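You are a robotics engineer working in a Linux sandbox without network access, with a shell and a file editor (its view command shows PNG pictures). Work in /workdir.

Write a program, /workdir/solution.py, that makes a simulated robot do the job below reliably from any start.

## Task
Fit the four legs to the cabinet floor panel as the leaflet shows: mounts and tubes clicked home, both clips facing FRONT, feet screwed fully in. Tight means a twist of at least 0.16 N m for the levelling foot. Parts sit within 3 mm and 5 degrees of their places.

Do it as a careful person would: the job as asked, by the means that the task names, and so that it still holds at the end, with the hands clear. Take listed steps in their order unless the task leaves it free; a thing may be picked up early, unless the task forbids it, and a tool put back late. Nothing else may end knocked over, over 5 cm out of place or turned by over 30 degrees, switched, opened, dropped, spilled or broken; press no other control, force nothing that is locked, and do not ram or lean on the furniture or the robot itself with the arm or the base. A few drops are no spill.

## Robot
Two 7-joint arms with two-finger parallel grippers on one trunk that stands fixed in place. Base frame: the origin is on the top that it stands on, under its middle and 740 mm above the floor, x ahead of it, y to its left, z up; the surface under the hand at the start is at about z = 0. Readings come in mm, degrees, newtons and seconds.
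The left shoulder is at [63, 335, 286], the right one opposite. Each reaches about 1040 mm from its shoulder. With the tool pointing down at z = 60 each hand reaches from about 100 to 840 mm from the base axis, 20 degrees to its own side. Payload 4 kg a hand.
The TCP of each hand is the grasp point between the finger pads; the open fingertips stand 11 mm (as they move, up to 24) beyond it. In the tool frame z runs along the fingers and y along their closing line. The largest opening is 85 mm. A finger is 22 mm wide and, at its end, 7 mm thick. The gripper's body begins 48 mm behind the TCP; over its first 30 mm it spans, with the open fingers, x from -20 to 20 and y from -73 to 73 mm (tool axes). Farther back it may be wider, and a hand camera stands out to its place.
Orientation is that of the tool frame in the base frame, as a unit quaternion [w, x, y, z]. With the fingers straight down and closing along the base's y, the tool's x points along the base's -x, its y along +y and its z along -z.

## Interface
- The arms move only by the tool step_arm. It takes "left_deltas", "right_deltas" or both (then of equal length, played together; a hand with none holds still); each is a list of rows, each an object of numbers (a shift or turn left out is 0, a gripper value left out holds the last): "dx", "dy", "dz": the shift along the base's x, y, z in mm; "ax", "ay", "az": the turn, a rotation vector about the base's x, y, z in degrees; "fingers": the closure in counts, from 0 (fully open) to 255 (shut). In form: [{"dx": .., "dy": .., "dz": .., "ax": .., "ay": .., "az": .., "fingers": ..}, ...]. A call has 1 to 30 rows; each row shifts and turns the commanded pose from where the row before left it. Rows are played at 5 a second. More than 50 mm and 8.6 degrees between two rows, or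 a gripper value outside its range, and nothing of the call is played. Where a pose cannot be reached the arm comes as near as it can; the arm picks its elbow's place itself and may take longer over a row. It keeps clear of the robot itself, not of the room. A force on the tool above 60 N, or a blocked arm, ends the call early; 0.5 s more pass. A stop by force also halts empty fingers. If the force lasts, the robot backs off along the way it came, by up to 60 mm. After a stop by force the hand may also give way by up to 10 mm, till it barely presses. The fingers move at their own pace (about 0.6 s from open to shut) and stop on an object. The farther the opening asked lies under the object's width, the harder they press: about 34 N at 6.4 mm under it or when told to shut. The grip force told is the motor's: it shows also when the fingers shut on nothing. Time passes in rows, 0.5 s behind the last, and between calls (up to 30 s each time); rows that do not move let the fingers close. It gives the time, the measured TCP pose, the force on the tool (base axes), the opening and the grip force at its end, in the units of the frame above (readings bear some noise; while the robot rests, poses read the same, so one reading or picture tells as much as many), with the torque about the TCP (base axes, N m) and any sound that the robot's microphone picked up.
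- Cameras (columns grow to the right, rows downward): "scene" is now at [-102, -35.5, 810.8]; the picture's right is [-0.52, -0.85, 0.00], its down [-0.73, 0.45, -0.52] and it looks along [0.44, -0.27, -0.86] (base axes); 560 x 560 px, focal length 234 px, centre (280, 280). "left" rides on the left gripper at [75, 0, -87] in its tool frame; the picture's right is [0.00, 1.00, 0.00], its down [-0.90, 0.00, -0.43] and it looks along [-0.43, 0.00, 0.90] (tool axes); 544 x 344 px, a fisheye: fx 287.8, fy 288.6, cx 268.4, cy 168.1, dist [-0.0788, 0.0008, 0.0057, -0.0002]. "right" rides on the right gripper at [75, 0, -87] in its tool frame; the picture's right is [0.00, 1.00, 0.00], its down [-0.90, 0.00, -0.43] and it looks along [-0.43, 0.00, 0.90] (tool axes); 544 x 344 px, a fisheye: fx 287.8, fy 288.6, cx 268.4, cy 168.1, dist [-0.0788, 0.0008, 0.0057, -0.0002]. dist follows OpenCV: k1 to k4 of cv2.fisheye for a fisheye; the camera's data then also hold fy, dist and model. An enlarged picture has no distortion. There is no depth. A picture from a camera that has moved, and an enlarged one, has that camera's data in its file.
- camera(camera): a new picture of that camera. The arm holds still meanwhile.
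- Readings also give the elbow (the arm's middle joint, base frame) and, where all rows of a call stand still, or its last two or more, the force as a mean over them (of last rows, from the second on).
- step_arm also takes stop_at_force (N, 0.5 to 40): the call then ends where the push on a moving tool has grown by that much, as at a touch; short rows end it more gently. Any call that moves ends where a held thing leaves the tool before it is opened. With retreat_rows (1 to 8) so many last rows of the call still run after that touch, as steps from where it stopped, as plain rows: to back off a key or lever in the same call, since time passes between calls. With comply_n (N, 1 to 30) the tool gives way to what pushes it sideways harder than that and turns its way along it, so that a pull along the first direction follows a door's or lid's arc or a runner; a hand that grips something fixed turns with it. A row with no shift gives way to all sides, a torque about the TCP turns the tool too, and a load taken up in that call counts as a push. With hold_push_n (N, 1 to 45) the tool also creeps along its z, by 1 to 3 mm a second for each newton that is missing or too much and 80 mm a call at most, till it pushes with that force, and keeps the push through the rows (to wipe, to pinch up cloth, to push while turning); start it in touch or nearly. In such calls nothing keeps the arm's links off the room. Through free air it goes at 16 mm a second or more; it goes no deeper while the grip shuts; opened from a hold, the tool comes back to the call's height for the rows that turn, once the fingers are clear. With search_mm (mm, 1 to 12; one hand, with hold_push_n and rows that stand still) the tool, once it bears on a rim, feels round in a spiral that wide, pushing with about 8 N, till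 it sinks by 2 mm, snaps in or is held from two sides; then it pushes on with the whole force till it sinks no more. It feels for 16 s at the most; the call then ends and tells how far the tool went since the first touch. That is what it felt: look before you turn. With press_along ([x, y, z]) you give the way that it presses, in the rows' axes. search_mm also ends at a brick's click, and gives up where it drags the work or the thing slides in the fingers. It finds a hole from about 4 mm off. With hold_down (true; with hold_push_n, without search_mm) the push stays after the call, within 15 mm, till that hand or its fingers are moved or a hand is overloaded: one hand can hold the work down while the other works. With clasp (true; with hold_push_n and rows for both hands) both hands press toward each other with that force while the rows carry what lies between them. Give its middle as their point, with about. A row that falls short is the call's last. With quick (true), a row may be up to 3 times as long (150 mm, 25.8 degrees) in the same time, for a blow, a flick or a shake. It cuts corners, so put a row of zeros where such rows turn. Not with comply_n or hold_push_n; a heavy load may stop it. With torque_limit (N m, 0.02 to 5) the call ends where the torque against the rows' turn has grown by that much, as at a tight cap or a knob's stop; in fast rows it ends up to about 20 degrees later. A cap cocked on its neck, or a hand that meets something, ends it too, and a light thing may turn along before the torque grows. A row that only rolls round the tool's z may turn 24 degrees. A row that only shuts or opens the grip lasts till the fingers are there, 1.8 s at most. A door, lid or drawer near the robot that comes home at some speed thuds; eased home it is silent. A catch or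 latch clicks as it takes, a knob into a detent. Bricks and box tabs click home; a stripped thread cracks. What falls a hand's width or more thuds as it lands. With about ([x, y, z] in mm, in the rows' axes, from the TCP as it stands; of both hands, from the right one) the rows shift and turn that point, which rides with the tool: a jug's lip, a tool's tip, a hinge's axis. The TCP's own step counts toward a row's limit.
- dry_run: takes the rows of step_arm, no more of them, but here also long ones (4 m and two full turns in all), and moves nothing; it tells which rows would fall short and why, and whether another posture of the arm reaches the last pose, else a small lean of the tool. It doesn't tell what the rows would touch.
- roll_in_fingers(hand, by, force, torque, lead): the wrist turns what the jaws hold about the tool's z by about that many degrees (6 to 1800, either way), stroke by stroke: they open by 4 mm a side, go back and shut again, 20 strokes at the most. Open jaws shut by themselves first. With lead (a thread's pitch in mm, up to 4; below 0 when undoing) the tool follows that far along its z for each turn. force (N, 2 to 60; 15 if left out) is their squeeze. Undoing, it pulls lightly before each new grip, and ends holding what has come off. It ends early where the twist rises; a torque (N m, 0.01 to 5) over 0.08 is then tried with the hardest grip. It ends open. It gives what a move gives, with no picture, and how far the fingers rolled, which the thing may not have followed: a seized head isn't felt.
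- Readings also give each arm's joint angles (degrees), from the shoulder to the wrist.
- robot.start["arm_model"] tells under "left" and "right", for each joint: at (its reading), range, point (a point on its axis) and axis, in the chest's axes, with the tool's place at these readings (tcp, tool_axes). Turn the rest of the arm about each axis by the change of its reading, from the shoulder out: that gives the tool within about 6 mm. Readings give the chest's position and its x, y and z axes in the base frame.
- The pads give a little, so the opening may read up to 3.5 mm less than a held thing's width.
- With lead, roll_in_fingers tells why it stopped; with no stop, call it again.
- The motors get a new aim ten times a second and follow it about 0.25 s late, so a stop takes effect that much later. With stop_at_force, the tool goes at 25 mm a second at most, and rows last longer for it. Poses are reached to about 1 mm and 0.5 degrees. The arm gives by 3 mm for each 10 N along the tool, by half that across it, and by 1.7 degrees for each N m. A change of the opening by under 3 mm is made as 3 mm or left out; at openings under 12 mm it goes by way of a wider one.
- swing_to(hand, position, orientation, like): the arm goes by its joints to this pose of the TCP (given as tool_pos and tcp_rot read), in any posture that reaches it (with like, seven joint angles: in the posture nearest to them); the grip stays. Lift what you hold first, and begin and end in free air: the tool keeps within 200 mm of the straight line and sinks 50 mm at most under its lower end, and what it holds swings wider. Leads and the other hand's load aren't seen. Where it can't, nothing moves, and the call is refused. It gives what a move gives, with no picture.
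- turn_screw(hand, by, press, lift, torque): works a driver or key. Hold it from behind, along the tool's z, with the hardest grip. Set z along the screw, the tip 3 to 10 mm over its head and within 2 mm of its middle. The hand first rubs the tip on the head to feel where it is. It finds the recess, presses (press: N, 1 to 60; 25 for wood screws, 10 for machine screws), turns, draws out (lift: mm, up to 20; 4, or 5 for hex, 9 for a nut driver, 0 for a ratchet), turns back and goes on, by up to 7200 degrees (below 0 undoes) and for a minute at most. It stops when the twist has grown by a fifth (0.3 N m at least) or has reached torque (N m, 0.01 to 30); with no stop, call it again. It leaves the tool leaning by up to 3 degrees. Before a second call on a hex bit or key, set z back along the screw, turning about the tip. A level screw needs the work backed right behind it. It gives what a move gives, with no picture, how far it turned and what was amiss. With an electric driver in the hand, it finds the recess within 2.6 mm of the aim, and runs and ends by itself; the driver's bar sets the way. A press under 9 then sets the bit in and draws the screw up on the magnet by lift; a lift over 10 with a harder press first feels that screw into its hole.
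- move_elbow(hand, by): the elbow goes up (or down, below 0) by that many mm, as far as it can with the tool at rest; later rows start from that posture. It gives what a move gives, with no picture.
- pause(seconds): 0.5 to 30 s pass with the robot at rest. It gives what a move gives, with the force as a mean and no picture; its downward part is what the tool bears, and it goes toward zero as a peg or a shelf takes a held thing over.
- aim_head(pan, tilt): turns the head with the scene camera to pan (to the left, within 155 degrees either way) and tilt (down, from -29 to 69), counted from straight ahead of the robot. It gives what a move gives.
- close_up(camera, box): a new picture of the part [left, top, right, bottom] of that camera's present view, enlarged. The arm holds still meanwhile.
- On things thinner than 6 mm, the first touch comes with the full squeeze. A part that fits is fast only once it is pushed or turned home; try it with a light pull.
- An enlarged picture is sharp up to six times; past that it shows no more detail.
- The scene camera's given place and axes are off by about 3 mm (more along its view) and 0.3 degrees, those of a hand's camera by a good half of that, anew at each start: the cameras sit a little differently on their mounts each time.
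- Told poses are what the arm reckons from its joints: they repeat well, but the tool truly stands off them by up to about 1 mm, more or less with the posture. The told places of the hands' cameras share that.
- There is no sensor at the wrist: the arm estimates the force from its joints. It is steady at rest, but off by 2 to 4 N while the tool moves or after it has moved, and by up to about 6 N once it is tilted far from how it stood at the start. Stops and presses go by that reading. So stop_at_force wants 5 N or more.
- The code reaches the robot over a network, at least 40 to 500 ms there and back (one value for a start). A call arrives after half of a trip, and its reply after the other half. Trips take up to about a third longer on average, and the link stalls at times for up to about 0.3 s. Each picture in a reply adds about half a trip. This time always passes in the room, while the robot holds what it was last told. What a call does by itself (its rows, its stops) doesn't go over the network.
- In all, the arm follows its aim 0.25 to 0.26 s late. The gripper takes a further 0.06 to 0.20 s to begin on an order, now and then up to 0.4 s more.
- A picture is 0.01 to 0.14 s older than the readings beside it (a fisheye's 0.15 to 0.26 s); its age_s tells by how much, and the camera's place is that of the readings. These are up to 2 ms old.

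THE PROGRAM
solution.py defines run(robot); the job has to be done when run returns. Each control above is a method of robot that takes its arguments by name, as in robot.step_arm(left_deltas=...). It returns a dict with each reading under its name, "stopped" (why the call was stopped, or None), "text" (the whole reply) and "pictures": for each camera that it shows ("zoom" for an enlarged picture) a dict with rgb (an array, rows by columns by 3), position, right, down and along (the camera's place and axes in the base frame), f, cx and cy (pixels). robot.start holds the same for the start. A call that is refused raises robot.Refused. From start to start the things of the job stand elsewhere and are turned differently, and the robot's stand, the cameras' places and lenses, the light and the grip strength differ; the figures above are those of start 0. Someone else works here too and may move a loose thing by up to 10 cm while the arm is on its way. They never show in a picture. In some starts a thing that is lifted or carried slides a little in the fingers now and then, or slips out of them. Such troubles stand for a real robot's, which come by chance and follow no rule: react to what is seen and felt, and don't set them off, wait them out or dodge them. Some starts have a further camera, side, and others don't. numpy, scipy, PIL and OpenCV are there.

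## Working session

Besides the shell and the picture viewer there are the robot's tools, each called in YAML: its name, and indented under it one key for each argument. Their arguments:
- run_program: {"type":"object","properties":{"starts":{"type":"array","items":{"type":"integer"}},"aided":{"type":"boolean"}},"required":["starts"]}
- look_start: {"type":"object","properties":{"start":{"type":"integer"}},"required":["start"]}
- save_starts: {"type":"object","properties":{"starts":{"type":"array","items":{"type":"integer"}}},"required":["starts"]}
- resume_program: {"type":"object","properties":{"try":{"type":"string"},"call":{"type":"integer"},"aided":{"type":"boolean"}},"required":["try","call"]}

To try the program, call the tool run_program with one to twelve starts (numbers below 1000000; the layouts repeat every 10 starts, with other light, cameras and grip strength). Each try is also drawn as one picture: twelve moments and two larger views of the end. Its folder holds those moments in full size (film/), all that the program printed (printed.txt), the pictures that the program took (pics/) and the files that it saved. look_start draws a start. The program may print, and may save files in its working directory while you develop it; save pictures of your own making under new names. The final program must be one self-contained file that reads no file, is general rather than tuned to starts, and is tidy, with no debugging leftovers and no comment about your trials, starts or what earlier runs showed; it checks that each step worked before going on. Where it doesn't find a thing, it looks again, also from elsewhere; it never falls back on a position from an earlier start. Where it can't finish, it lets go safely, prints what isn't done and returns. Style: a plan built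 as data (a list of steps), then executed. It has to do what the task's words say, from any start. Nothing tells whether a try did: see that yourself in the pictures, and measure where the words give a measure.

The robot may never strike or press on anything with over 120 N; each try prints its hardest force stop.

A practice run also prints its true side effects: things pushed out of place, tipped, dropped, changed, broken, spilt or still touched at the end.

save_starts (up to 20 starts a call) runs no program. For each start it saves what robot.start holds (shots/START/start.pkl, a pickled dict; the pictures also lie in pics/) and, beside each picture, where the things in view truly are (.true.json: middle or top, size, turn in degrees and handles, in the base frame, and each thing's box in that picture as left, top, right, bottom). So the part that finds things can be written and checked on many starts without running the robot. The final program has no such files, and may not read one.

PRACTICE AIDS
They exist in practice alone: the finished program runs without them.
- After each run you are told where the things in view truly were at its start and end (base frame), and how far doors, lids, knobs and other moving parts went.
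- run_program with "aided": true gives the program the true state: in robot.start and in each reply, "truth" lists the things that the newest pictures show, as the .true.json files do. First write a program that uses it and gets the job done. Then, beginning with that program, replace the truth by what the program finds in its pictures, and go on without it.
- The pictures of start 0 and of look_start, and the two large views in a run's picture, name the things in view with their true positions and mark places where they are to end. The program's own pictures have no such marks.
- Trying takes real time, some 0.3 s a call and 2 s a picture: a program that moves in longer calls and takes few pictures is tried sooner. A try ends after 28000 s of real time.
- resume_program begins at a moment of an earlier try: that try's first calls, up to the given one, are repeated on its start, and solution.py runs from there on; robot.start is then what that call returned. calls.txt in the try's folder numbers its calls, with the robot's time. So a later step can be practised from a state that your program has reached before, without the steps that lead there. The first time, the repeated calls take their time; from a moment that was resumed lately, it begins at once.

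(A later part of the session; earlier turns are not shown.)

```bash
cd /workdir/dev; cat src/e_world.py src/f_job.py
```

```text
# ---------------------------------------------------------------- what is where

LEVEL = [3, 3, 0.01, 0.01, 0.01, 8]  # spread of a fit that may only shift and turn on the table
CELLS = np.array([(x, y, 0) for x in np.arange(-130, 800, CELL) for y in np.arange(-1000, 1000, CELL)], float)


class Part:
    def __init__(self, kind, pose):
        self.kind, self.pose, self.tries = kind, pose, 0

    def obstacle(self, margin=0.0):
        half_x, half_y, rounding = self.kind.footprint
        return block(self.pose, half_x, half_y, self.pose[2, 3] + self.kind.top, rounding + margin)


class Site:
    """The place of one leg, and the parts that sit there."""

    def __init__(self, pose, front):
        self.pose, self.kinds = pose, []
        self.needs = (MOUNT, TUBE, CLIP, FOOT) if front else (MOUNT, TUBE, FOOT)

    def home(self, kind):
        return self.pose @ frame(kind.seat * UP, kind.yaw)

    def parts(self):
        return [Part(kind, self.home(kind)) for kind in self.kinds]

    def target(self):
        """The shape that the next part goes into or over, its pose and the height of its mouth."""
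        for kind in (TUBE, MOUNT):
            if kind in self.kinds:
                return kind.standing, self.home(kind), kind.seat + kind.top
        return HOLE_PAIR, self.pose, 0.0


class World:
    """The panel, the leaflet and the parts, as far as they have been seen."""

    def __init__(self, shoulders):
        self.panel, self.leaflet, self.sites, self.loose = None, None, {}, []
        self.robot = [block(frame(shoulder), 0, 0, 340, 50) for shoulder in shoulders]
        self.robot += [block(frame(), 0, 0, 900, 40), block(frame(), 80, 50, 45)]

    def set_panel(self, pose):
        self.panel = pose
        self.sites = {name: Site(pose @ frame((x, y, 0)), x < 0) for name, (x, y) in SITES.items()}

    def parts(self, but=None):
        """All known parts but one loose part or those of one site."""
        seated = [part for site in self.sites.values() if site is not but for part in site.parts()]
        return seated + [part for part in self.loose if part is not but]

    def missing(self, kind):
        return kind.count - sum(part.kind is kind for part in self.parts())

    def obstacles(self, but=None):
        found = self.robot + [part.obstacle() for part in self.parts(but)]
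        middle = self.panel @ frame((-5, 0, 0))
        found += [block(middle, 135, 150, PANEL_TOP), block(middle, 154, 118, 12), block(middle, 98, 168, 12)]
        if self.leaflet is None:
            return found + [block(self.panel @ frame((285, 0, 0)), 105, 260, 270)]
        return found + [block(self.leaflet @ frame((96 + k * 14, 0, 0)), 100 - k * 14, 214, 53 * (k + 1) + 3)
                        for k in range(5)]

    def hazards(self):
        """What a travelling hand passes over: obstacles, parts that may have been moved, and clutter."""
        if self.panel is None:
            return self.robot + [block(frame(), 2000, 2000, 270)]
        unseen = 105 if self.missing(TUBE) > 0 else 45
        return self.obstacles() + [part.obstacle(100) for part in self.loose] + [block(frame(), 2000, 2000, unseen)]

    def take_in(self, view, kinds, cells=CELLS):
        """Adds the parts of these kinds that a view shows and that aren't known yet."""
        if self.leaflet is not None:
            view.blockers.append((LEAFLET, self.leaflet))
        for kind in kinds:
            for score, pose in scan(view, kind.far_shape, kind.rests, cells, kind.floors[0]):
                if not self.explained(view, kind, pose):
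                    pose, score, _ = fit(view, kind.far_shape, pose, LEVEL)
                    if score > kind.floors[1]:
                        self.loose.append(Part(kind, pose))
        if TUBE in kinds:
            self.line_up_tubes()

    def line_up_tubes(self):
        """Tubes that stand in a row have their spigots square to it."""
        tubes = [part for part in self.loose if part.kind is TUBE]
        gaps = np.array([(a.pose[:2, 3] - b.pose[:2, 3]) @ [1, 1j] for a in tubes for b in tubes if a is not b])
        gaps = gaps[abs(wrap(abs(gaps), 80)) < 8]
        for part in tubes if len(gaps) else ():
            part.pose = frame(part.pose[:3, 3], np.angle(np.sum(gaps ** 4), deg=True) / 4)

    def explained(self, view, kind, pose):
        """Whether a find stands where a known part does, or is only a known part's picture."""
        crown = apply(pose, [0.9 * kind.top * UP])
        for part in self.parts():
            back = inverse(part.pose)
            if apart(pose, part.pose) < 32 or (kind is not CLIP and part.kind.shape.hides(
                    apply(back, view.eye), apply(back, crown), True)[0]):
                return True
        return False


# ---------------------------------------------------------------- the job

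TILTS = np.array([0, 7, -7, 14, -14, 22, -22, 30, -30, 40, -40])
ABOVE = 60.0  # the hand looks at a part from this far over its grasp


class Job:
    def __init__(self, robot):
        self.link = Link(robot)
        self.arms = [Arm(self.link, name) for name in ("right", "left")]
        self.world = World([arm.shoulder for arm in self.arms])
        self.arm, self.held = self.arms[0], None

    # ------------------------------------------------------------ travelling

    def travel(self, goal, opening=None):
        """Takes the working hand over everything to a pose."""
        arm = self.arm
        if opening is not None and abs(arm.width - opening) > 3:
            arm.grip(opening)
        stop = arm.follow(arm.route(goal, self.world.hazards()))
        self.check_hold()
        if stop:
            raise Trouble(f"the {arm.name} arm was stopped on its way: {stop}")
        arm.lift_elbow()
        arm.settle(goal, 1.5)
        if arm.off(goal) > 4:
            raise Trouble(f"the {arm.name} hand fell short of its goal")

    def park(self):
        arm = self.arm
        if not arm.parked:
            self.travel(arm.from_polar([45 if arm.name == "left" else -90, 300, 330, 0, 0, 0]))
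            arm.parked = True

    def use(self, arm):
        if arm is not self.arm:
            self.park()
            self.arm = arm

    def clear_away(self):
        for arm in self.arms[::-1] if self.arm is self.arms[1] else self.arms:
            self.use(arm)
        self.park()

    # ------------------------------------------------------------ finding

    def views(self):
        """Views of the whole bench, one after the other: from the head, then from each hand."""
        self.clear_away()
        lens = self.link.call("camera", camera="scene")["pictures"]["scene"]
        self.overview = View(lens)
        gaze = self.overview.eye - self.overview.pose[:3, 2] * self.overview.eye[2] / self.overview.pose[2, 2]
        for across in (0, 380, -380):
            patch = gaze + [(x, y + across, 20) for x in (-300, 300) for y in (-220, 220)]
            yield View(self.link.close_up("scene", lens, self.overview.pose, patch, 90))
        for arm, bearings in zip(self.arms, ((-105, -55, 0, 55), (0, -55))):
            self.use(arm)
            for bearing in bearings:
                for tilt in (0, -25):
                    self.travel(arm.from_polar([bearing, 330, 310, 0, tilt, 0]), 85)
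                    yield arm.look()

    def survey(self):
        """Finds the panel, the leaflet and the loose parts."""
        world, waiting = self.world, []
        for view in self.views():
            waiting.append(view)
            if world.panel is None:
                panel = find_panel(view)
                if panel is None:
                    continue
                world.set_panel(panel)
                leaflet, score = find_leaflet(self.overview, panel)
                world.leaflet = leaflet if score > 0.4 else None
            while waiting:
                world.take_in(waiting.pop(), [kind for kind in KINDS if world.missing(kind) > 0])
            if all(world.missing(kind) <= 0 for kind in KINDS):
                return
        if world.panel is None:
            raise Trouble("the panel was not found")

    def look_round(self, kind, near=None):
        """Looks for a part anew: round a place first, then all over the bench."""
        world, known = self.world, len(self.world.loose)
        if near is not None:
            cells = CELLS[np.linalg.norm(CELLS[:, :2] - near[:2, 3], axis=1) < 200]
            for pose in self.lookouts(near):
                self.travel(pose, 85)
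                world.take_in(self.arm.look(), [kind], cells)
                if len(world.loose) > known:
                    return
        for view in self.views():
            world.take_in(view, [kind])
            if len(world.loose) > known:
                return

    def lookouts(self, place):
        """Two poses from which the working hand's camera sees the bench round a place."""
        arm = self.arm
        poses = tool((0, 0, 0), *np.meshgrid(np.arange(0, 360, 15), (-15, 0, 15, 30))).reshape(-1, 4, 4)
        camera = poses @ arm.mounting
        eye = camera[:, :3, 3] + camera[:, :3, 2] * (330 / -camera[:, 2, 2:3])
        poses[:, :3, 3] = place[:3, 3] * [1, 1, 0] - eye
        costs = self.cost(arm, poses, 85, self.world.hazards(), 15) + lean_of(camera @ FINGERS_DOWN) / 15
        first = np.argmin(costs)
        second = np.argmin(costs + 20 * (abs(wrap(yaw_of(poses) - yaw_of(poses[first]))) < 60))
        return [poses[k] for k in (first, second) if costs[k] < 100]

    def sight(self, shape, guess, spread, slack, least, pivot=0.0):
        """The pose of a thing that stands within `slack` of a guess, from a close-up; else None."""
        points = apply(guess, shape.table[::4, :3])
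        view = self.arm.look(np.vstack([points + (x, y, 0) for x in (-slack, slack) for y in (-slack, slack)]))
        turns = (0, -8, 8, -16, 16) if spread[5] > 5 else (0,)
        starts = search(view, shape, [guess @ frame(yaw=turn) for turn in turns], grid(slack, 2.0), 2)
        pose, score, count = refit(view, shape, starts + [guess], spread, frame(apply(starts[0], pivot * UP)))
        return pose if score > least and count > shape.least / 2 else None

    def calibrate(self):
        """Finds how the working hand's camera sits, by looking at one site from several sides."""
        arm, world = self.arm, self.world
        options = []
        for site in world.sites.values():
            shape, pose, mouth = site.target()
            bearing = arm.polar(tool(site.pose[:3, 3], 0))[0]
            poses = np.array([tool(apply(site.pose, (mouth + height) * UP), bearing + twist)
                              for twist, height in ((115, 120), (40, 70), (-40, 120), (-115, 70))])
            options.append((self.cost(arm, poses, 85, world.obstacles(), 10).sum(), poses, shape, pose))
        _, poses, shape, pose = min(options, key=lambda option: option[0])
        views, points = [], apply(pose, shape.table[::4, :3])
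        for goal in poses:
            self.travel(goal, 85)
            views.append(arm.look(np.vstack([points + (x, y, 0) for x in (-10, 10) for y in (-10, 10)])))
        guess = search(views[0], shape, [pose], grid(12, 2.0))[0]
        correction = calibrate(views, shape, guess)
        if correction is None:
            raise Trouble(f"the {arm.name} camera could not be calibrated")
        arm.mounting, arm.calibrated = arm.mounting @ correction, True

    # ------------------------------------------------------------ choosing grasps

    @staticmethod
    def cost(arm, poses, opening, obstacles, least=0.0):
        """How awkward each tool pose is; 100 and more: not to be used."""
        strain, gap = arm.strain(poses), clearance(poses, hand_balls(opening), obstacles) - least
        return 6 * strain ** 2 + 100 * (strain > 1) + 4 * np.exp(-np.maximum(gap, -5) / 6) + 100 * (gap < 0)

    def place_costs(self, arm, kind, site, grasps):
        """For each of the part's like turns and each grasp: the tool's last pose and its cost."""
        poses = (site.home(kind) @ frame(yaw=np.array(kind.turns)))[:, None] @ grasps
        return poses, self.cost(arm, poses, kind.opening, self.world.obstacles(site))

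    def best_grasp(self, part, site):
        """The cost, the arm and the grasp (in the part's frame) that bring a part to a site best."""
        kind, options = part.kind, []
        jaws, tilts = (values.ravel() for values in np.meshgrid(kind.jaws, TILTS))
        grasps = kind.grasp(jaws, tilts)
        for arm in self.arms:
            costs = self.place_costs(arm, kind, site, grasps)[1].min(0) + abs(tilts) / 8 + kind.blindness(jaws, tilts)
            costs += self.cost(arm, part.pose @ grasps, kind.opening, self.world.obstacles(part))
            options.append((costs.min() + 0.5 * (arm is not self.arm) + 1.5 * (not arm.calibrated),
                            arm, grasps[costs.argmin()]))
        return min(options, key=lambda option: option[0])

    def choose(self, parts, site):
        """The part for a site, such that the other parts suit the other sites too; its arm and grasp."""
        kind = parts[0].kind
        sites = [site] + [other for other in self.world.sites.values()
                          if other is not site and kind in other.needs and kind not in other.kinds]
        options = [[self.best_grasp(part, place) for part in parts] for place in sites]
        costs = np.array([[option[0] for option in row] for row in options])
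        costs[0] += [2 * part.tries - 1000 for part in parts]
        index = linear_sum_assignment(costs)[1][0]
        cost, arm, grasp = options[0][index]
        if cost >= 100:
            raise Trouble(f"no {kind.name} can be reached")
        return parts[index], arm, grasp

    # ------------------------------------------------------------ picking

    def pick(self, kind, site):
        world = self.world
        if not any(part.kind is kind for part in world.loose):
            self.look_round(kind)
        parts = [part for part in world.loose if part.kind is kind]
        if not parts:
            raise Trouble(f"no {kind.name} was found")
        part, arm, grasp = self.choose(parts, site)
        self.use(arm)
        if not arm.calibrated:
            self.calibrate()
        part.tries += 1
        self.travel(raised(part.pose @ grasp, ABOVE), kind.opening)
        spread = [2, 2, 5 if kind is FOOT else 1, 0.01, 0.01, 6 if kind in (MOUNT, CLIP) else 0.01]
        pose = self.sight(kind.standing, part.pose, spread, 14, 0.55)
        if pose is None:
            world.loose.remove(part)
            self.look_round(kind, part.pose)
            raise Trouble(f"the {kind.name} was not where it had been seen")
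        part.pose = pose
        goal = pose @ grasp
        arm.move(raised(goal, ABOVE - 10), rest=0)
        stop = arm.move(goal, mm=5, stop_at_force=12)
        if not stop:
            arm.settle(goal, 0.8)
            arm.grip(0)
        if stop or abs(arm.width - kind.width + 0.7) > 3:
            self.let_go(kind, ABOVE)
            raise Trouble(f"the fingers missed the {kind.name}")
        world.loose.remove(part)
        self.held, arm.load = part, (kind.shape, inverse(arm.pose) @ pose)
        arm.move(raised(arm.pose, 40), mm=8)
        self.check_hold()
        self.sight_load(first=True)

    def let_go(self, kind, height):
        """Opens the fingers and rises."""
        arm = self.arm
        self.held, arm.load = None, None
        arm.grip(kind.opening)
        arm.move(raised(arm.pose, height), mm=20)

    def check_hold(self):
        """Notices a part that has left the fingers, and looks for it."""
        if self.held and self.arm.width < self.held.kind.width - 8:
            kind, self.held, self.arm.load = self.held.kind, None, None
            self.look_round(kind, self.arm.pose)
            raise Trouble(f"the {kind.name} slipped out of the fingers")

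    def sight_load(self, first=False):
        """Measures how the part sits in the fingers."""
        arm, kind = self.arm, self.held.kind
        guess = arm.pose @ arm.load[1]
        points = apply(guess, kind.shape.table[::4, :3])
        view = arm.look(np.vstack([points + 6 * UP, points - 12 * UP]), load=False)
        axes = arm.pose.copy()
        axes[:3, 3] = apply(guess, kind.contact * UP)
        turns = np.arange(-45, 45, 7.5) if first and kind is TUBE else (0,)
        spread = [2, 0.7, 2, 0.5, 3, 0.01 if kind is FOOT else 5]
        pose, score, _ = refit(view, kind.shape, [guess @ frame(yaw=turn) for turn in turns], spread, axes)
        if score < 0.4:
            raise Trouble(f"the {kind.name} in the fingers could not be made out")
        arm.load = (kind.shape, inverse(arm.pose) @ pose)

    # ------------------------------------------------------------ fitting

    def placement(self, site):
        """The turn of the held part on its site that suits the arm best."""
        arm, kind = self.arm, self.held.kind
        poses, costs = self.place_costs(arm, kind, site, inverse(arm.load[1])[None])
        costs = costs[:, 0] + abs(arm.polar(poses[:, 0])[:, 3] - arm.polar(arm.pose)[3]) / 120
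        return kind.turns[np.argmin(costs)]

    def goal(self, site, turn):
        return site.home(self.held.kind) @ frame(yaw=turn) @ inverse(self.arm.load[1])

    def viewpoint(self, site, goal):
        """A pose near the site from which the camera sees its mouth past the held part."""
        arm, kind = self.arm, self.held.kind
        shape, pose, _ = site.target()
        ahead = frame(yaw=yaw_of(goal @ FINGERS_DOWN))
        options = []
        for shift in [(x, y, z) for x in (0, -35, -55, -75, -95) for y in (0, -45, 45) for z in (25, 55)]:
            candidate = shifted(goal, apply(ahead, shift) + kind.entry * UP)
            view = View(arm.lens, candidate @ arm.mounting, arm.blockers(candidate))
            rows = view.edges(shape, pose)[0]
            seen = rows[rows[:, 2] > shape.table[:, 2].max() - 1, 11].sum()
            hindrance = self.cost(arm, candidate, kind.width, self.world.obstacles(), 12)
            options.append((seen, hindrance + np.linalg.norm(shift) / 60, candidate))
        most = max(option[0] for option in options)
        return min(options, key=lambda option: option[1] - 15 * option[0] / most)[2]

    def sight_site(self, site):
        """Measures where the mouth of a site is."""
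        shape, pose, mouth = site.target()
        spread = [2, 2, 0.7, 0.01, 0.01, 0.01 if TUBE in site.kinds else 2]
        found = self.sight(shape, pose, spread, 10, 0.55)
        if found is None:
            raise Trouble("the place for the part could not be made out")
        moved = found @ inverse(pose) @ site.pose
        site.pose = frame(np.r_[moved[:2, 3], PANEL_TOP], yaw_of(moved))

    def insert(self, site):
        """Brings the held part into its place and clicks it home."""
        arm, kind = self.arm, self.held.kind
        turn = self.placement(site)
        self.travel(self.viewpoint(site, self.goal(site, turn)))
        self.sight_load()
        self.sight_site(site)
        goal = self.goal(site, turn)
        hover = raised(goal, kind.entry + 4)
        arm.follow(np.array([arm.pose, raised(hover, 14), hover]), mm=12)
        arm.settle(hover)
        self.probe()
        stop = arm.play([(0, 0, -1.2, 0, 0, 0)] * 10, stop_at_force=8)
        if not stop:
            pieces = int(np.ceil((kind.entry - 5) / 2.5))
            arm.play([(0, 0, (5 - kind.entry) / pieces, 0, 0, 0)] * pieces + [np.zeros(6)], stop_at_force=8)
        self.check_hold()
        short = arm.pose[2, 3] - goal[2, 3]
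        if short > 4.5:
            arm.move(raised(arm.pose, kind.entry + 20 - short), mm=8)
            raise Trouble(f"the {kind.name} did not go in")
        since = len(self.link.sounds)
        if kind.push:
            arm.press(kind.push)
        self.let_go(kind, kind.entry + ABOVE - 10 if kind is CLIP else ABOVE)
        site.kinds.append(kind)
        if kind.push and not self.link.heard("snap", since):
            raise Trouble(f"the {kind.name} did not click")

    def probe(self):
        pass

    def fit_part(self, kind, name):
        site = self.world.sites[name]
        if kind not in site.kinds:
            if self.held is None:
                self.pick(kind, site)
            self.insert(site)

    # ------------------------------------------------------------ screwing

    def strokes(self, site):
        """The arm, the tilt and the span of yaws that turn a site's foot best."""
        options = []
        for arm in self.arms:
            yaws = arm.polar(tool(site.pose[:3, 3], 0))[0] + np.arange(-125, 126, 5)
            for tilt in TILTS:
                poses = raised(site.home(FOOT), -THREAD_LENGTH) @ FOOT.grasp(yaws - yaw_of(site.pose), tilt)
                free = self.cost(arm, poses, FOOT.opening, self.world.obstacles(site), 10) < 100
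                edges = np.flatnonzero(np.diff(np.r_[0, free, 0])).reshape(-1, 2)
                for first, end in edges:
                    low, high = yaws[[first, end - 1]] - yaw_of(site.pose)
                    worth = high - low - 6 * abs(tilt) - 60 * (arm is not self.arm) - 60 * (not arm.calibrated)
                    options.append((worth, arm, tilt, low, high))
        if not options:
            raise Trouble("the foot cannot be reached")
        return max(options, key=lambda option: option[0])[1:]

    def screw(self, name):
        """Turns a foot in, stroke by stroke, till it is tight."""
        site = self.world.sites[name]
        arm, tilt, low, high = self.strokes(site)
        self.use(arm)
        if not arm.calibrated:
            self.calibrate()
        pace = 8.0 if tilt else 20.0

        def path(first, last, sunk, sinking):
            share = np.linspace(0, 1, 2 + int(abs(last - first) / 4))
            return (site.home(FOOT) @ frame(np.outer(sunk + share * sinking, -UP))
                    @ FOOT.grasp(first + share * (last - first), tilt))

        self.travel(raised(path(high, high, 0, 0)[0], 40), FOOT.opening)
        pose = self.sight(FOOT.shape, site.home(FOOT), [2, 2, 3, 1, 1, 0.01], 6, 0.55, FOOT.top)
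        if pose is None:
            raise Trouble("the foot could not be made out")
        turned, full = 0.0, THREAD_LENGTH / THREAD_PITCH * 360
        arm.move(path(high, high, 0, 0)[0], mm=10)
        while turned < full + 400:
            sunk = min(turned / 360 * THREAD_PITCH, THREAD_LENGTH)
            quick = turned < full - 160
            span = min(high - low, full - 150 - turned) if quick else high - low
            stroke = path(high, high - span, sunk, span / 360 * THREAD_PITCH)
            arm.settle(stroke[0])
            arm.grip(0)
            before = arm.pose
            if quick:
                stop = arm.follow(stroke, degrees=pace, torque_limit=0.35)
            else:
                stop = arm.follow(stroke, mm=10, degrees=2.5, torque_limit=0.2)
            done = float(-wrap(yaw_of(arm.pose) - yaw_of(before) + span / 2) + span / 2)
            turned += done
            if stop:
                break
            arm.grip(FOOT.opening)
            back = path(high - done, high, min(turned / 360 * THREAD_PITCH, THREAD_LENGTH), 0)
            arm.follow(back, degrees=pace)
        self.let_go(FOOT, 40)


PLAN = ([("find the panel and the parts", Job.survey, ())]
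        + [(f"click the {name} {kind.name} home", Job.fit_part, (kind, name)) for kind in (MOUNT, TUBE) for name in SITES]
        + [(f"slide the {name} clip on", Job.fit_part, (CLIP, name)) for name in SITES if name.startswith("front")]
        + [step for name in SITES for step in ((f"set the {name} foot in", Job.fit_part, (FOOT, name)),
                                               (f"screw the {name} foot tight", Job.screw, (name,)))]
        + [("take the hands away", Job.clear_away, ())])


def run(robot):
    job = Job(robot)
    for number, (title, action, arguments) in enumerate(PLAN):
        for _ in range(5):
            try:
                action(job, *arguments)
                break
            except Trouble as trouble:
                print(f"{title}: {trouble}")
        else:
            print("Not done: " + "; ".join(step[0] for step in PLAN[number:]))
            return
    print("All four legs are fitted.")
```

```bash
cd /workdir/dev; cat x_log.py lg.sh build.sh lib.py; ls /workdir/runs
```

```text
import time as _t, traceback as _tb, pickle as _pk
np.set_printoptions(suppress=True,precision=1,linewidth=220)
_F=open('log.txt','a'); _J=[None]
def _show(T): return np.r_[T[:3,3],angles(T)]
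def _log(*a):
    _F.write('%6.1f '%_J[0].link.readings['clock']+' '.join(str(x) for x in a)+'\n'); _F.flush()
def _truth(p,r=70):
    return ' '.join('%s(%d,%d,%d)%d/%d'%(t['name'][-4:],*t['centre'],t['yaw'],t['tilt']) for t in _J[0].link.readings.get('truth',[]) if 'centre' in t and np.hypot(t['centre'][0]-p[0],t['centre'][1]-p[1])<r and t['name'][-4:] in('ount','tube','clip','foot'))
_init=Job.__init__
def _i(self,robot): _init(self,robot); _J[0]=self; self.link.n=0
Job.__init__=_i
_call=Link.call
def _c(self,control,**kw):
    r=_call(self,control,**kw); self.n+=1
    a=_J[0].arm; o={k:v for k,v in kw.items() if not k.endswith('deltas')}
    heard=[l for l in r['text'].splitlines() if l.startswith('heard')]
    if control not in('close_up','camera'):
        rows=kw.get(a.name+'_deltas',[])
        _log('  #%d'%self.n,control[:4],a.name[0],len(rows),o or '',_show(a.pose@FINGERS_DOWN),'F',np.array(a.reading('ft_force')),'T',[round(x,2) for x in a.reading('torque')],'w',a.reading('width'),(r['stopped'] or '')[:110],*heard,_truth(a.pose[:3,3],45))
    return r
Link.call=_c
_LF=[]
_fit=refit
def refit(view,shape,*a,**k):
    r=_fit(view,shape,*a,**k); _LF.append((view,shape,r)); return r
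def _keep(tag):
    if not _LF: return ''
    v,s,(p,sc,n)=max(_LF,key=lambda x:x[2][1]); k=_J[0].link.n
    im=(255*(v.picture['rgb']/255.)**0.7).astype(np.uint8)[:,:,::-1].copy()
    rows,px,_=v.edges(s,p)
    for r,q in zip(rows,px): cv2.circle(im,(int(q[0]*16),int(q[1]*16)),18,[(0,255,0),(0,0,255),(255,128,0)][int(r[9])],-1,cv2.LINE_AA,4)
    cv2.imwrite('o%03d_%s.jpg'%(k,tag),im)
    _pk.dump(dict(pose=v.pose,picture={a:b for a,b in v.picture.items() if a!='rgb'},jpg=cv2.imencode('.png',v.picture['rgb'])[1],tool=_J[0].arm.pose,width=_J[0].arm.width,fit=p,truth=_J[0].link.readings.get('truth'),score=sc,kind=[k.name+w for k in KINDS for w,x in(('',k.shape),('_standing',k.standing)) if x is s][:1],load=_J[0].arm.load and _J[0].arm.load[1]),open('v%03d_%s.pkl'%(k,tag),'wb'))
    return 'score %.2f n %d'%(sc,n)
def _wrap(cls,name,after=None,keep=False):
    f=getattr(cls,name)
    def g(self,*a,**k):
        _LF.clear(); job=_J[0]
        if not after: _log(name.upper(),*[getattr(x,'name',x if isinstance(x,str) else '') for x in a])
        try: r=f(self,*a,**k)
        except Trouble as e:
            _log(name,'TROUBLE',e,_keep(name) if keep else ''); raise
        if after: _log(name,after(job,r,*a),_keep(name) if keep else '')
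        return r
    setattr(cls,name,g); return f,g
_wrap(Job,'sight',lambda j,r,s,g,*a:'None' if r is None else '%s d %s'%(_show(r),difference(g,r)),True)
_wrap(Job,'sight_load',lambda j,r,*a:'%s contact %s'%(j.held.kind.name,np.r_[apply(FINGERS_DOWN@j.arm.load[1],j.held.kind.contact*UP),angles(inverse(FINGERS_DOWN@j.arm.load[1]))]),True)
_wrap(Job,'calibrate',lambda j,r:j.arm.mounting[:3,3])
_wrap(Job,'choose',lambda j,r,*a:'%s %s grasp %s'%(r[1].name,_show(r[0].pose),angles(r[2]@FINGERS_DOWN)))
_wrap(Job,'strokes',lambda j,r,*a:(r[0].name,)+tuple(np.round(r[1:]).tolist()))
_wrap(World,'take_in',lambda j,r,*a:' '.join('%s%d'%(k.name[0],k.count-j.world.missing(k)) for k in KINDS))
for _n in('pick','insert','look_round'): _wrap(Job,_n)
def _probe(self):
    keep=self.arm.load
    try: self.sight_load()
    except Trouble: pass
    self.arm.load=keep
Job.probe=_probe
def _step(title,f):
    def g(job,*a):
        _log('=====',title,'call',job.link.n); f(job,*a)
        if f is Job.survey: _log(' '.join('%s(%d,%d,%d)'%(p.kind.name[0],*p.pose[:3,3]) for p in job.world.loose))
    return g
PLAN=[(t,_step(t,f),a) for t,f,a in PLAN]
_run=run
_said=[]
_print=print
def print(*a):
    t=' '.join(map(str,a))
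    if t.startswith('Not done'): t=t[:50]
    if t not in _said: _said.append(t); _print(t)
def run(robot):
    t0=_t.time()
    try: _run(robot)
    except Exception: print(_tb.format_exc()[-700:])
    j=_J[0]; print('sim %.0f real %.0f calls %d'%(j.link.readings['clock'],_t.time()-t0,j.link.n),''.join(s[7] for s in j.link.sounds))
#!/bin/bash
# lg.sh run from_regex nlines
grep -m1 -A$3 -- "$2" /workdir/runs/$1/log.txt | grep -v 'PICK\|INSERT' | sed "s/ \+/ /g; s/\[ /[/g; s/stopped in row \([0-9]*\)[^:]*: the force on the tool changed.*pose now l[a-z]*/STOP\1/; s/, 'press_along': \[0, 0, -1\]//; s/'//g; s/stop_at_force/saf/; s/sight_load/L/; s/ contact//; s/ step//; s/score/s/" | cut -c1-${4:-200}
#!/bin/bash
# build.sh [extra.py ...]: concatenates the sources and extras into solution.py
cd /workdir/dev
cat src/[a-y]_*.py "$@" > /workdir/solution.py
python3 -m py_compile /workdir/solution.py && wc -l /workdir/solution.py
import glob,sys,json,time,os
import numpy as np, cv2
np.set_printoptions(suppress=True,precision=2,linewidth=200)
for f in sorted(glob.glob('/workdir/dev/src/[a-y]_*.py')):
    exec(compile(open(f).read(),f,'exec'))
def load(path):
    path=path.replace('.png','').replace('.json','')
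    p=json.load(open(path+'.json'))
    for k in ('position','right','down','along'): p[k]=np.array(p[k])
    p['rgb']=cv2.imread(path+'.png')[:,:,::-1].copy()
    return p
def overlay(view,items,size=540,crop=True,gamma=0.7,text=''):
    im=(255*(view.picture['rgb']/255.)**gamma).astype(np.uint8)
    E=[view.edges(s,p) for s,p in items]
    allp=np.vstack([e[1] for e in E]+[np.zeros((0,2))])
    if crop and len(allp)>3:
        c=(allp.max(0)+allp.min(0))/2; h=(allp.max(0)-allp.min(0)).max()*0.6
    else: c=view.size/2; h=view.size.max()/2
    k=size/(2*h); M=np.array([[k,0,size/2-k*c[0]],[0,k,size/2-k*c[1]]])
    out=cv2.warpAffine(im,M,(size,size),flags=cv2.INTER_CUBIC)
    for (rows,px,n) in E:
        for r,p in zip(rows,px):
            q=M@np.r_[p,1]
            cv2.circle(out,(int(q[0]*16),int(q[1]*16)),18,[(0,255,0),(255,0,0),(0,128,255)][int(r[9])],-1,cv2.LINE_AA,4)
    cv2.putText(out,text,(3,14),0,0.45,(255,255,0),1,cv2.LINE_AA)
    return out
def sheet(name,ims,cols=4):
    h=max(i.shape[0] for i in ims); w=max(i.shape[1] for i in ims)
    W=np.zeros((h*((len(ims)+cols-1)//cols),w*cols,3),np.uint8)
    for k,i in enumerate(ims): W[h*(k//cols):h*(k//cols)+i.shape[0],w*(k%cols):w*(k%cols)+i.shape[1]]=i
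    cv2.imwrite('/workdir/pics/'+name+'.png',W[:,:,::-1])
def show(T): return np.r_[T[:3,3],angles(T)]
import pickle
def loadv(f,load=False):
    d=pickle.load(open(f,'rb')); p=dict(d['picture']); p['rgb']=cv2.imdecode(d['jpg'],1)
    v=View(p,None,[(finger_shape(d['width']),d['tool'])]); v.pose=d['pose']; return v,d
002_start1
003_start2
004_start2
005_start2
006_start2
007_start2
008_start2
009_start2
010_start2
011_start2
012_start2
013_start0
013_start1
013_start2
013_start3
013_start4
013_start5
013_start6
013_start7
013_start8
013_start9
014_start0
014_start2
014_start9
015_start0
015_start1
015_start3
015_start4
015_start5
015_start8
```

```bash
cd /workdir/dev; ./lg.sh 015_start1 '===== screw the back left' 48 170
```

```text
 492.4 ===== screw the back left foot tight call 295
 492.4 strokes (right, 0.0, -93.0, 157.0) 
 496.1 #296 r 15 [455.6 -86.5 200.1 156.6 -0.1 -0.1] F [-0.3 -0.3 0.4] T [0.06, 0.08, -0.08] w 68.9 ount(456,-85,28)-90/0 tube(456,-85,73)0/0 foot(456,-85,131)-24/0
 497.8 #297 move r 0 {hand: right, by: 110.48263438805463} [455.5 -86.5 200.4 156.6 -0.1 -0.1] F [-0.1 -0.7 -0.3] T [-0.04, 0.0, -0.13] w 68.9 ount(456,-85,28)-90/0 tube(
 497.8 sight [456.2 -85.6 109.9 0.2 0.1 0.1] d [0.2 -0.1 1.9 0.1 0.1 -0. ] s 0.93 n 147
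 499.9 #299 r 6 [456.3 -84.7 159.2 156.6 0.4 0. ] F [0. -0.5 1.3] T [-0.09, -0.04, 0.02] w 68.9 ount(456,-85,28)-90/0 tube(456,-85,73)0/0 foot(456,-85,131)-24/0
 500.9 #300 r 2 [456.2 -85.6 159.1 157.2 -0.1 0. ] F [-0.1 -0.5 0.3] T [-0.01, 0.06, 0.0] w 68.9 ount(456,-85,28)-90/0 tube(456,-85,73)0/0 foot(456,-85,131)-24/0
 501.9 #301 r 2 [456.1 -85.4 160.2 156.6 -0.1 0. ] F [-0.5 -0.6 0.2] T [0.01, -0.09, -0.12] w 68.9 ount(456,-85,28)-90/0 tube(456,-85,73)0/0 foot(456,-85,131)-24/0
 502.9 #302 r 2 [456. -85.4 159.1 156.6 -0.1 0. ] F [-0.7 -0.8 0.3] T [0.06, -0.09, -0.08] w 68.9 ount(456,-85,28)-90/0 tube(456,-85,73)0/0 foot(456,-85,131)-24/0
 504.6 #303 r 1 [456. -85.4 159.7 156.7 0.3 -0.1] F [1.4 1.6 0.1] T [0.08, 0.07, -0.03] w 52.1 ount(456,-85,28)-90/0 tube(456,-85,73)0/0 foot(456,-85,131)-24/0
 510.6 #304 r 15 {torque_limit: 0.35} [456. -85.7 157.1 -93.3 0.3 0.2] F [0.5 -0.1 -0.5] T [0.19, 0.17, -0.06] w 52.1 ount(456,-85,28)-90/0 tube(456,-85,73)0/0 foot(456,-
 511.8 #305 r 1 [456. -85.7 157.1 -93.3 0.3 0.2] F [0.4 -0.7 -0.5] T [0.15, 0.14, -0.06] w 67.9 ount(456,-85,28)-90/0 tube(456,-85,73)0/0 foot(456,-85,128)86/0
 516.7 #306 r 15 [455.7 -86.2 157. 156.6 0.2 -0. ] F [0.1 -1. 0.3] T [0.14, 0.0, -0.1] w 67.9 ount(456,-85,28)-90/0 tube(456,-85,73)0/0 foot(456,-85,128)86/0
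 517.6 #307 r 2 [456.2 -85.2 157.1 156.5 0.2 -0. ] F [0.2 -1.4 0. ] T [0.11, 0.0, -0.04] w 67.9 ount(456,-85,28)-90/0 tube(456,-85,73)0/0 foot(456,-85,128)86/0
 518.6 #308 r 2 [455.9 -86.1 156.1 156.9 -0.4 -0. ] F [-0.3 -0.9 0.6] T [0.08, 0.02, -0.05] w 67.9 ount(456,-85,28)-90/0 tube(456,-85,73)0/0 foot(456,-85,128)86/0
 519.6 #309 r 2 [456.7 -85.5 156.5 157. 0.2 -0. ] F [-0.3 -0.8 0.5] T [0.05, -0.01, 0.04] w 67.9 ount(456,-85,28)-90/0 tube(456,-85,73)0/0 foot(456,-85,128)86/0
 521.3 #310 r 1 [456.7 -85.4 156.5 156.9 0.2 0.1] F [-0.2 -0.7 0.4] T [0.07, -0.05, 0.04] w 52.1 ount(456,-85,28)-90/0 tube(456,-85,73)0/0 foot(456,-85,128)86/0
 526.2 #311 r 15 {torque_limit: 0.35} [455.9 -85.1 153.9 -93.4 0. 0.3] F [1.5 -1.5 0.9] T [0.15, 0.17, 0.04] w 52.1 ount(456,-85,28)-90/0 tube(456,-85,73)0/0 foot(456,-85
 527.2 #312 r 1 [455.9 -85.1 153.9 -93.4 0. 0.3] F [1.1 -1.7 0.9] T [0.15, 0.17, 0.03] w 68.2 ount(456,-85,28)-90/0 tube(456,-85,73)0/0 foot(456,-85,125)-165/0
 532.2 #313 r 15 [456.9 -85.1 154.4 157. -0. 0. ] F [-1. -1.1 -0.1] T [0.15, -0.14, -0.08] w 68.2 ount(456,-85,28)-90/0 tube(456,-85,73)0/0 foot(456,-85,125)-165/0
 533.1 #314 r 2 [455.6 -85.6 153.4 157. -0. -0.1] F [-0.7 -0.5 0.6] T [0.1, -0.12, -0.02] w 68.2 ount(456,-85,28)-90/0 tube(456,-85,73)0/0 foot(456,-85,125)-165/0
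 534.1 #315 r 2 [456.5 -85.6 154.7 156.5 -0.2 0.4] F [-0.6 -1.2 -0.5] T [0.12, -0.13, -0.08] w 68.2 ount(456,-85,28)-90/0 tube(456,-85,73)0/0 foot(456,-85,125)-165/0
 535.1 #316 r 2 [455.6 -85.9 153.4 156.5 -0.1 -0.1] F [0.1 -0.8 -0.3] T [0.03, 0.05, -0.05] w 68.2 ount(456,-85,28)-90/0 tube(456,-85,73)0/0 foot(456,-85,125)-165/0
 536.8 #317 r 1 [455.3 -85.1 153.5 156.5 0.4 0. ] F [0.7 -0.7 0.9] T [0.11, 0.08, -0.01] w 52.1 ount(456,-85,28)-90/0 tube(456,-85,73)0/0 foot(456,-85,125)-165/0
 541.7 #318 r 15 {torque_limit: 0.35} [455.9 -86.2 150.8 -93.6 0.3 0.2] F [3.6 -1.5 0.2] T [0.03, -0.01, 0.03] w 52.1 ount(456,-85,28)-90/0 tube(456,-85,73)0/0 foot(456,-
 542.7 #319 r 1 [455.5 -85.7 151.1 -93.2 0.2 0.1] F [1.1 -1.1 0.4] T [0.27, 0.24, -0.02] w 69.3 ount(456,-85,28)-90/0 tube(456,-85,73)0/0 foot(456,-85,122)-55/0
 547.7 #320 r 15 [455.6 -86.2 150.8 157. 0.2 -0.3] F [1.3 0.7 0. ] T [-0.23, 0.14, -0.03] w 69.3 ount(456,-85,28)-90/0 tube(456,-85,73)0/0 foot(456,-85,122)-55/0
 548.6 #321 r 2 [455.8 -85. 151.8 156.5 0.2 0.2] F [0.5 -0.3 -0.4] T [0.0, 0.12, -0.04] w 69.3 ount(456,-85,28)-90/0 tube(456,-85,73)0/0 foot(456,-85,122)-55/0
 549.6 #322 r 2 [456.7 -85.5 150.4 156.3 0.2 0.2] F [0.3 0.1 0.3] T [-0.08, 0.11, -0.05] w 69.3 ount(456,-85,28)-90/0 tube(456,-85,73)0/0 foot(456,-85,122)-55/0
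 550.6 #323 r 2 [455.6 -86. 151.8 157. -0.3 -0.3] F [1.7 -0.8 -0.8] T [0.06, 0.27, -0.01] w 69.3 ount(456,-85,28)-90/0 tube(456,-85,73)0/0 foot(456,-85,122)-55/0
 552.3 #324 r 1 [456. -85.3 152.2 157. -0.3 -0.3] F [1.4 -1. 1.8] T [0.1, 0.29, 0.02] w 51.4 ount(455,-85,28)-90/0 tube(455,-85,73)0/0 foot(455,-85,122)-55/0
 556.1 #325 r 11 {torque_limit: 0.35} [456.1 -85.5 150.2 -22.7 -0.4 -0.2] F [1.2 -0.6 0.6] T [0.17, 0.07, -0.01] w 51.4 ount(455,-85,28)-90/0 tube(455,-85,73)0/0 foot(455
 557.4 #326 r 1 [455.7 -85.7 149.6 -22.7 -0.4 -0.2] F [0.3 -1.2 0.3] T [0.1, 0.1, 0.03] w 67.9 ount(455,-85,28)-90/0 tube(455,-85,73)0/0 foot(455,-85,120)125/0
 561.2 #327 r 11 [455.5 -85. 149.3 157.3 -0.4 -0.2] F [-0.3 -1. 0.1] T [0.07, -0.08, -0.03] w 67.9 ount(455,-85,28)-90/0 tube(455,-85,73)0/0 foot(455,-85,120)125/0
 562.2 #328 r 2 [456. -86.5 149.7 156.8 0.2 -0.2] F [0. -0.4 -0.2] T [0.0, 0.02, -0.02] w 67.9 ount(455,-85,28)-90/0 tube(455,-85,73)0/0 foot(455,-85,120)125/0
 563.2 #329 r 2 [456.5 -85.5 148.7 156.7 0.2 -0.2] F [-0.4 -0.7 0.1] T [0.06, 0.04, 0.05] w 67.9 ount(455,-85,28)-90/0 tube(455,-85,73)0/0 foot(455,-85,120)125/0
 564.2 #330 r 2 [455.6 -85. 149.4 156.8 -0.4 0.3] F [1.1 -1.2 0.1] T [0.13, 0.17, -0.07] w 67.9 ount(455,-85,28)-90/0 tube(455,-85,73)0/0 foot(455,-85,120)125/0
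 565.9 #331 r 1 [455.7 -84.9 149.5 156.8 -0.4 0.3] F [0.7 -1.2 0.3] T [0.12, 0.11, -0.05] w 51.4 ount(455,-85,28)-90/0 tube(455,-85,73)0/0 foot(455,-85,120)125/0
 574.0 #332 r 30 {torque_limit: 0.2} [456. -85. 148.9 82. -0.6 0.1] F [2.2 0.7 0.1] T [0.06, 0.11, 0.0] w 51.4 ount(455,-85,28)-90/0 tube(455,-85,73)0/0 foot(455,-85,119)
 582.1 #333 r 30 {torque_limit: 0.2} [456.2 -84.9 148.1 12.6 -0.5 0.2] F [0. 0.4 0.6] T [-0.31, 0.3, -0.16] w 51.4 stopped in row 30 (right hand): the torque grew by the 
 583.8 #334 r 1 [456.3 -85. 147.1 12.7 -0.5 0.2] F [0.2 0.9 0.5] T [-0.32, 0.21, 0.0] w 68.9 ount(455,-84,28)-90/0 tube(455,-84,73)-1/0 foot(455,-84,119)-19/0
 585.4 #335 r 5 [456.1 -85.2 187.6 12.7 -0.5 0.2] F [0.2 -1.1 -1.4] T [0.08, 0.11, -0.03] w 68.9 ount(455,-84,28)-90/0 tube(455,-84,73)-1/0 foot(455,-84,119)-19/0
 585.4 ===== set the back right foot in call 335
 585.4 choose right [576.1 -456.6 0. -0.1 -0. -0. ] grasp [-90. -0. 0.] 
 592.2 #336 r 18 [576.3 -456.7 110.9 -90.2 -0. -0.2] F [-1.2 0.3 0.2] T [-0.05, -0.05, -0.05] w 68.9 foot(568,-456,22)107/0
 594.2 #337 move r 0 {hand: right, by: 58.90010889269672} [576.3 -456.2 111.2 -90.2 -0. 0. ] F [-0.8 -0.4 0. ] T [0.05, -0.01, -0.08] w 68.9 foot(568,-456,22)107/0
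 594.2 sight [567.8 -457. 1.6 -0.1 -0. -0. ] d [-8.3 -0.5 1.6 -0. 0. 0. ] s 0.91 n 147
 595.4 #339 r 2 [567. -457.6 103.3 -90.2 -0. 0. ] F [0.9 -0.8 1.5] T [0.01, 0.19, 0.04] w 68.9 foot(568,-456,22)107/0
```

```bash
cd /workdir; ls runs/015_start1 | grep -v '^[ov][0-9]' ; ls pics | tail -30; ls dev
```

```text
calls.txt
film
film.png
log.txt
pics
printed.txt
solution.py
m.png
m0.png
m1.png
m2.png
base.py
build.sh
lg.sh
lib.py
mont.py
ov.sh
src
t1.py
t10.py
t11.py
t12.py
t13.py
t14.py
t15.py
t2.py
t3.py
t4.py
t5.py
t6.py
t7.py
t8.py
t9.py
util.py
x_log.py
x_survey.py
```

View /workdir/runs/015_start1/film.png

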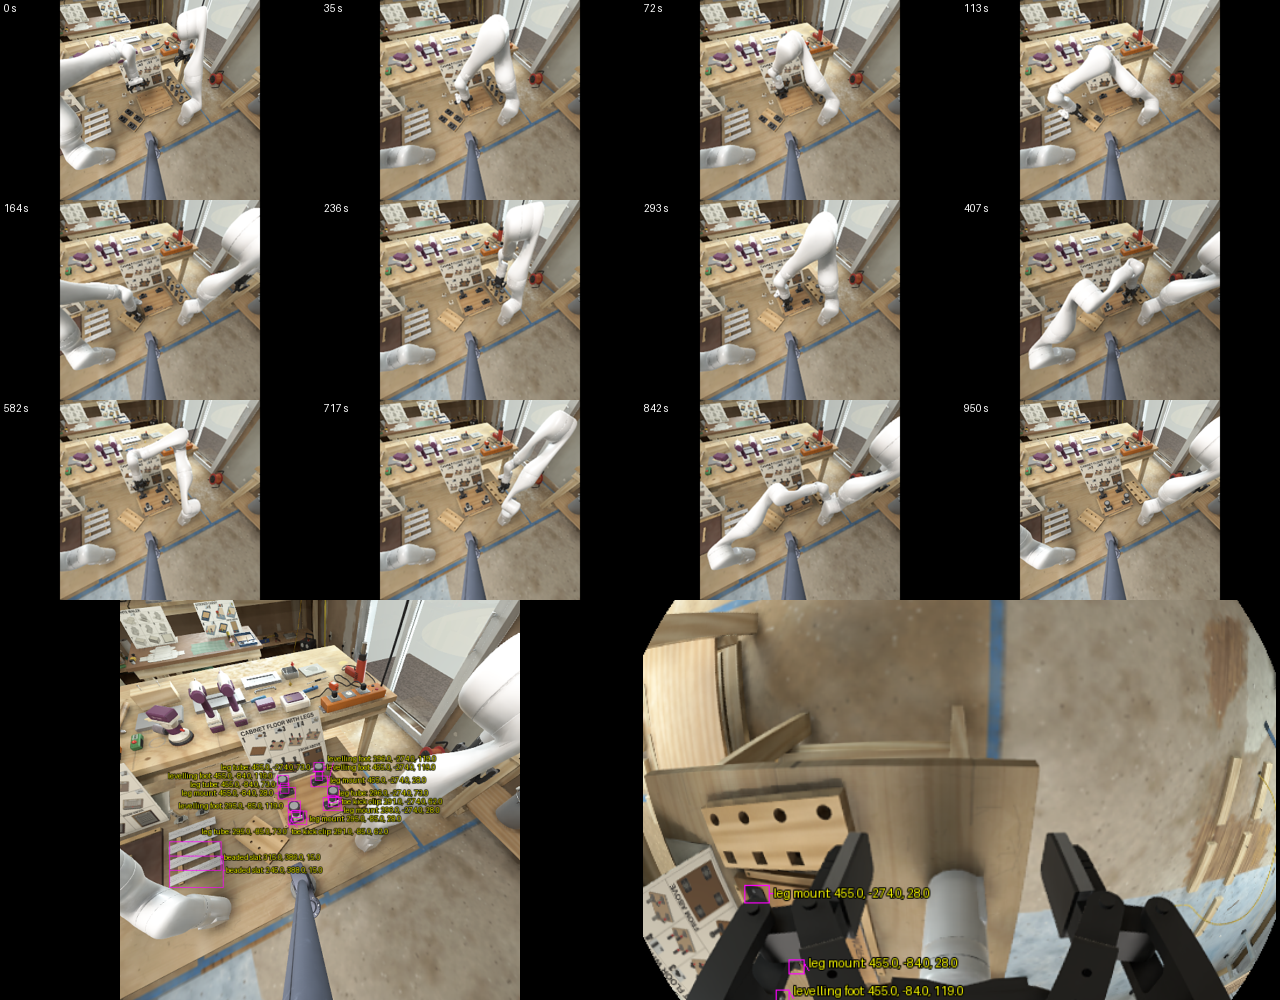

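```bash
cd /workdir/dev; cat ../runs/015_start8/printed.txt | head -30; grep -n 'pop\|=====' ../runs/015_start8/log.txt | cut -c1-210 | tail -14
```

```text
slide the front left clip on: the clip did not go in
slide the front right clip on: the clip did not go in
set the front left foot in: the foot slipped out of the fingers
set the front right foot in: no foot was found
Not done: set the front right foot in; screw the f
sim 1067 real 741 calls 643 ssssssssp
316: 425.1 ===== slide the front right clip on call 270
330: 444.1 ===== set the back left foot in call 282
353: 482.7 ===== screw the back left foot tight call 301
387: 563.2 ===== set the back right foot in call 333
411: 593.9 ===== screw the back right foot tight call 353
448: 657.8 ===== set the front left foot in call 388
500: 730.2 ===== set the front left foot in call 435
523: 758.5 ===== screw the front left foot tight call 454
532: 774.4   #462 step l 15 {'torque_limit': 0.35} [296.4 -85.5 158.4 174.6   0.1  -0.1] F [ 2.6 -0.9  1.4] T [0.37, 0.4, -0.36] w 51.5  heard: pop clip(291,-85,63)-90/0 tube(296,-85,74)-1/0 ount(296,-85,29)-91
561: 838.2 ===== set the front right foot in call 490
596: 886.4 ===== set the front right foot in call 522
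629: 930.9 ===== set the front right foot in call 552
662: 975.8 ===== set the front right foot in call 582
695:1020.9 ===== set the front right foot in call 612
```

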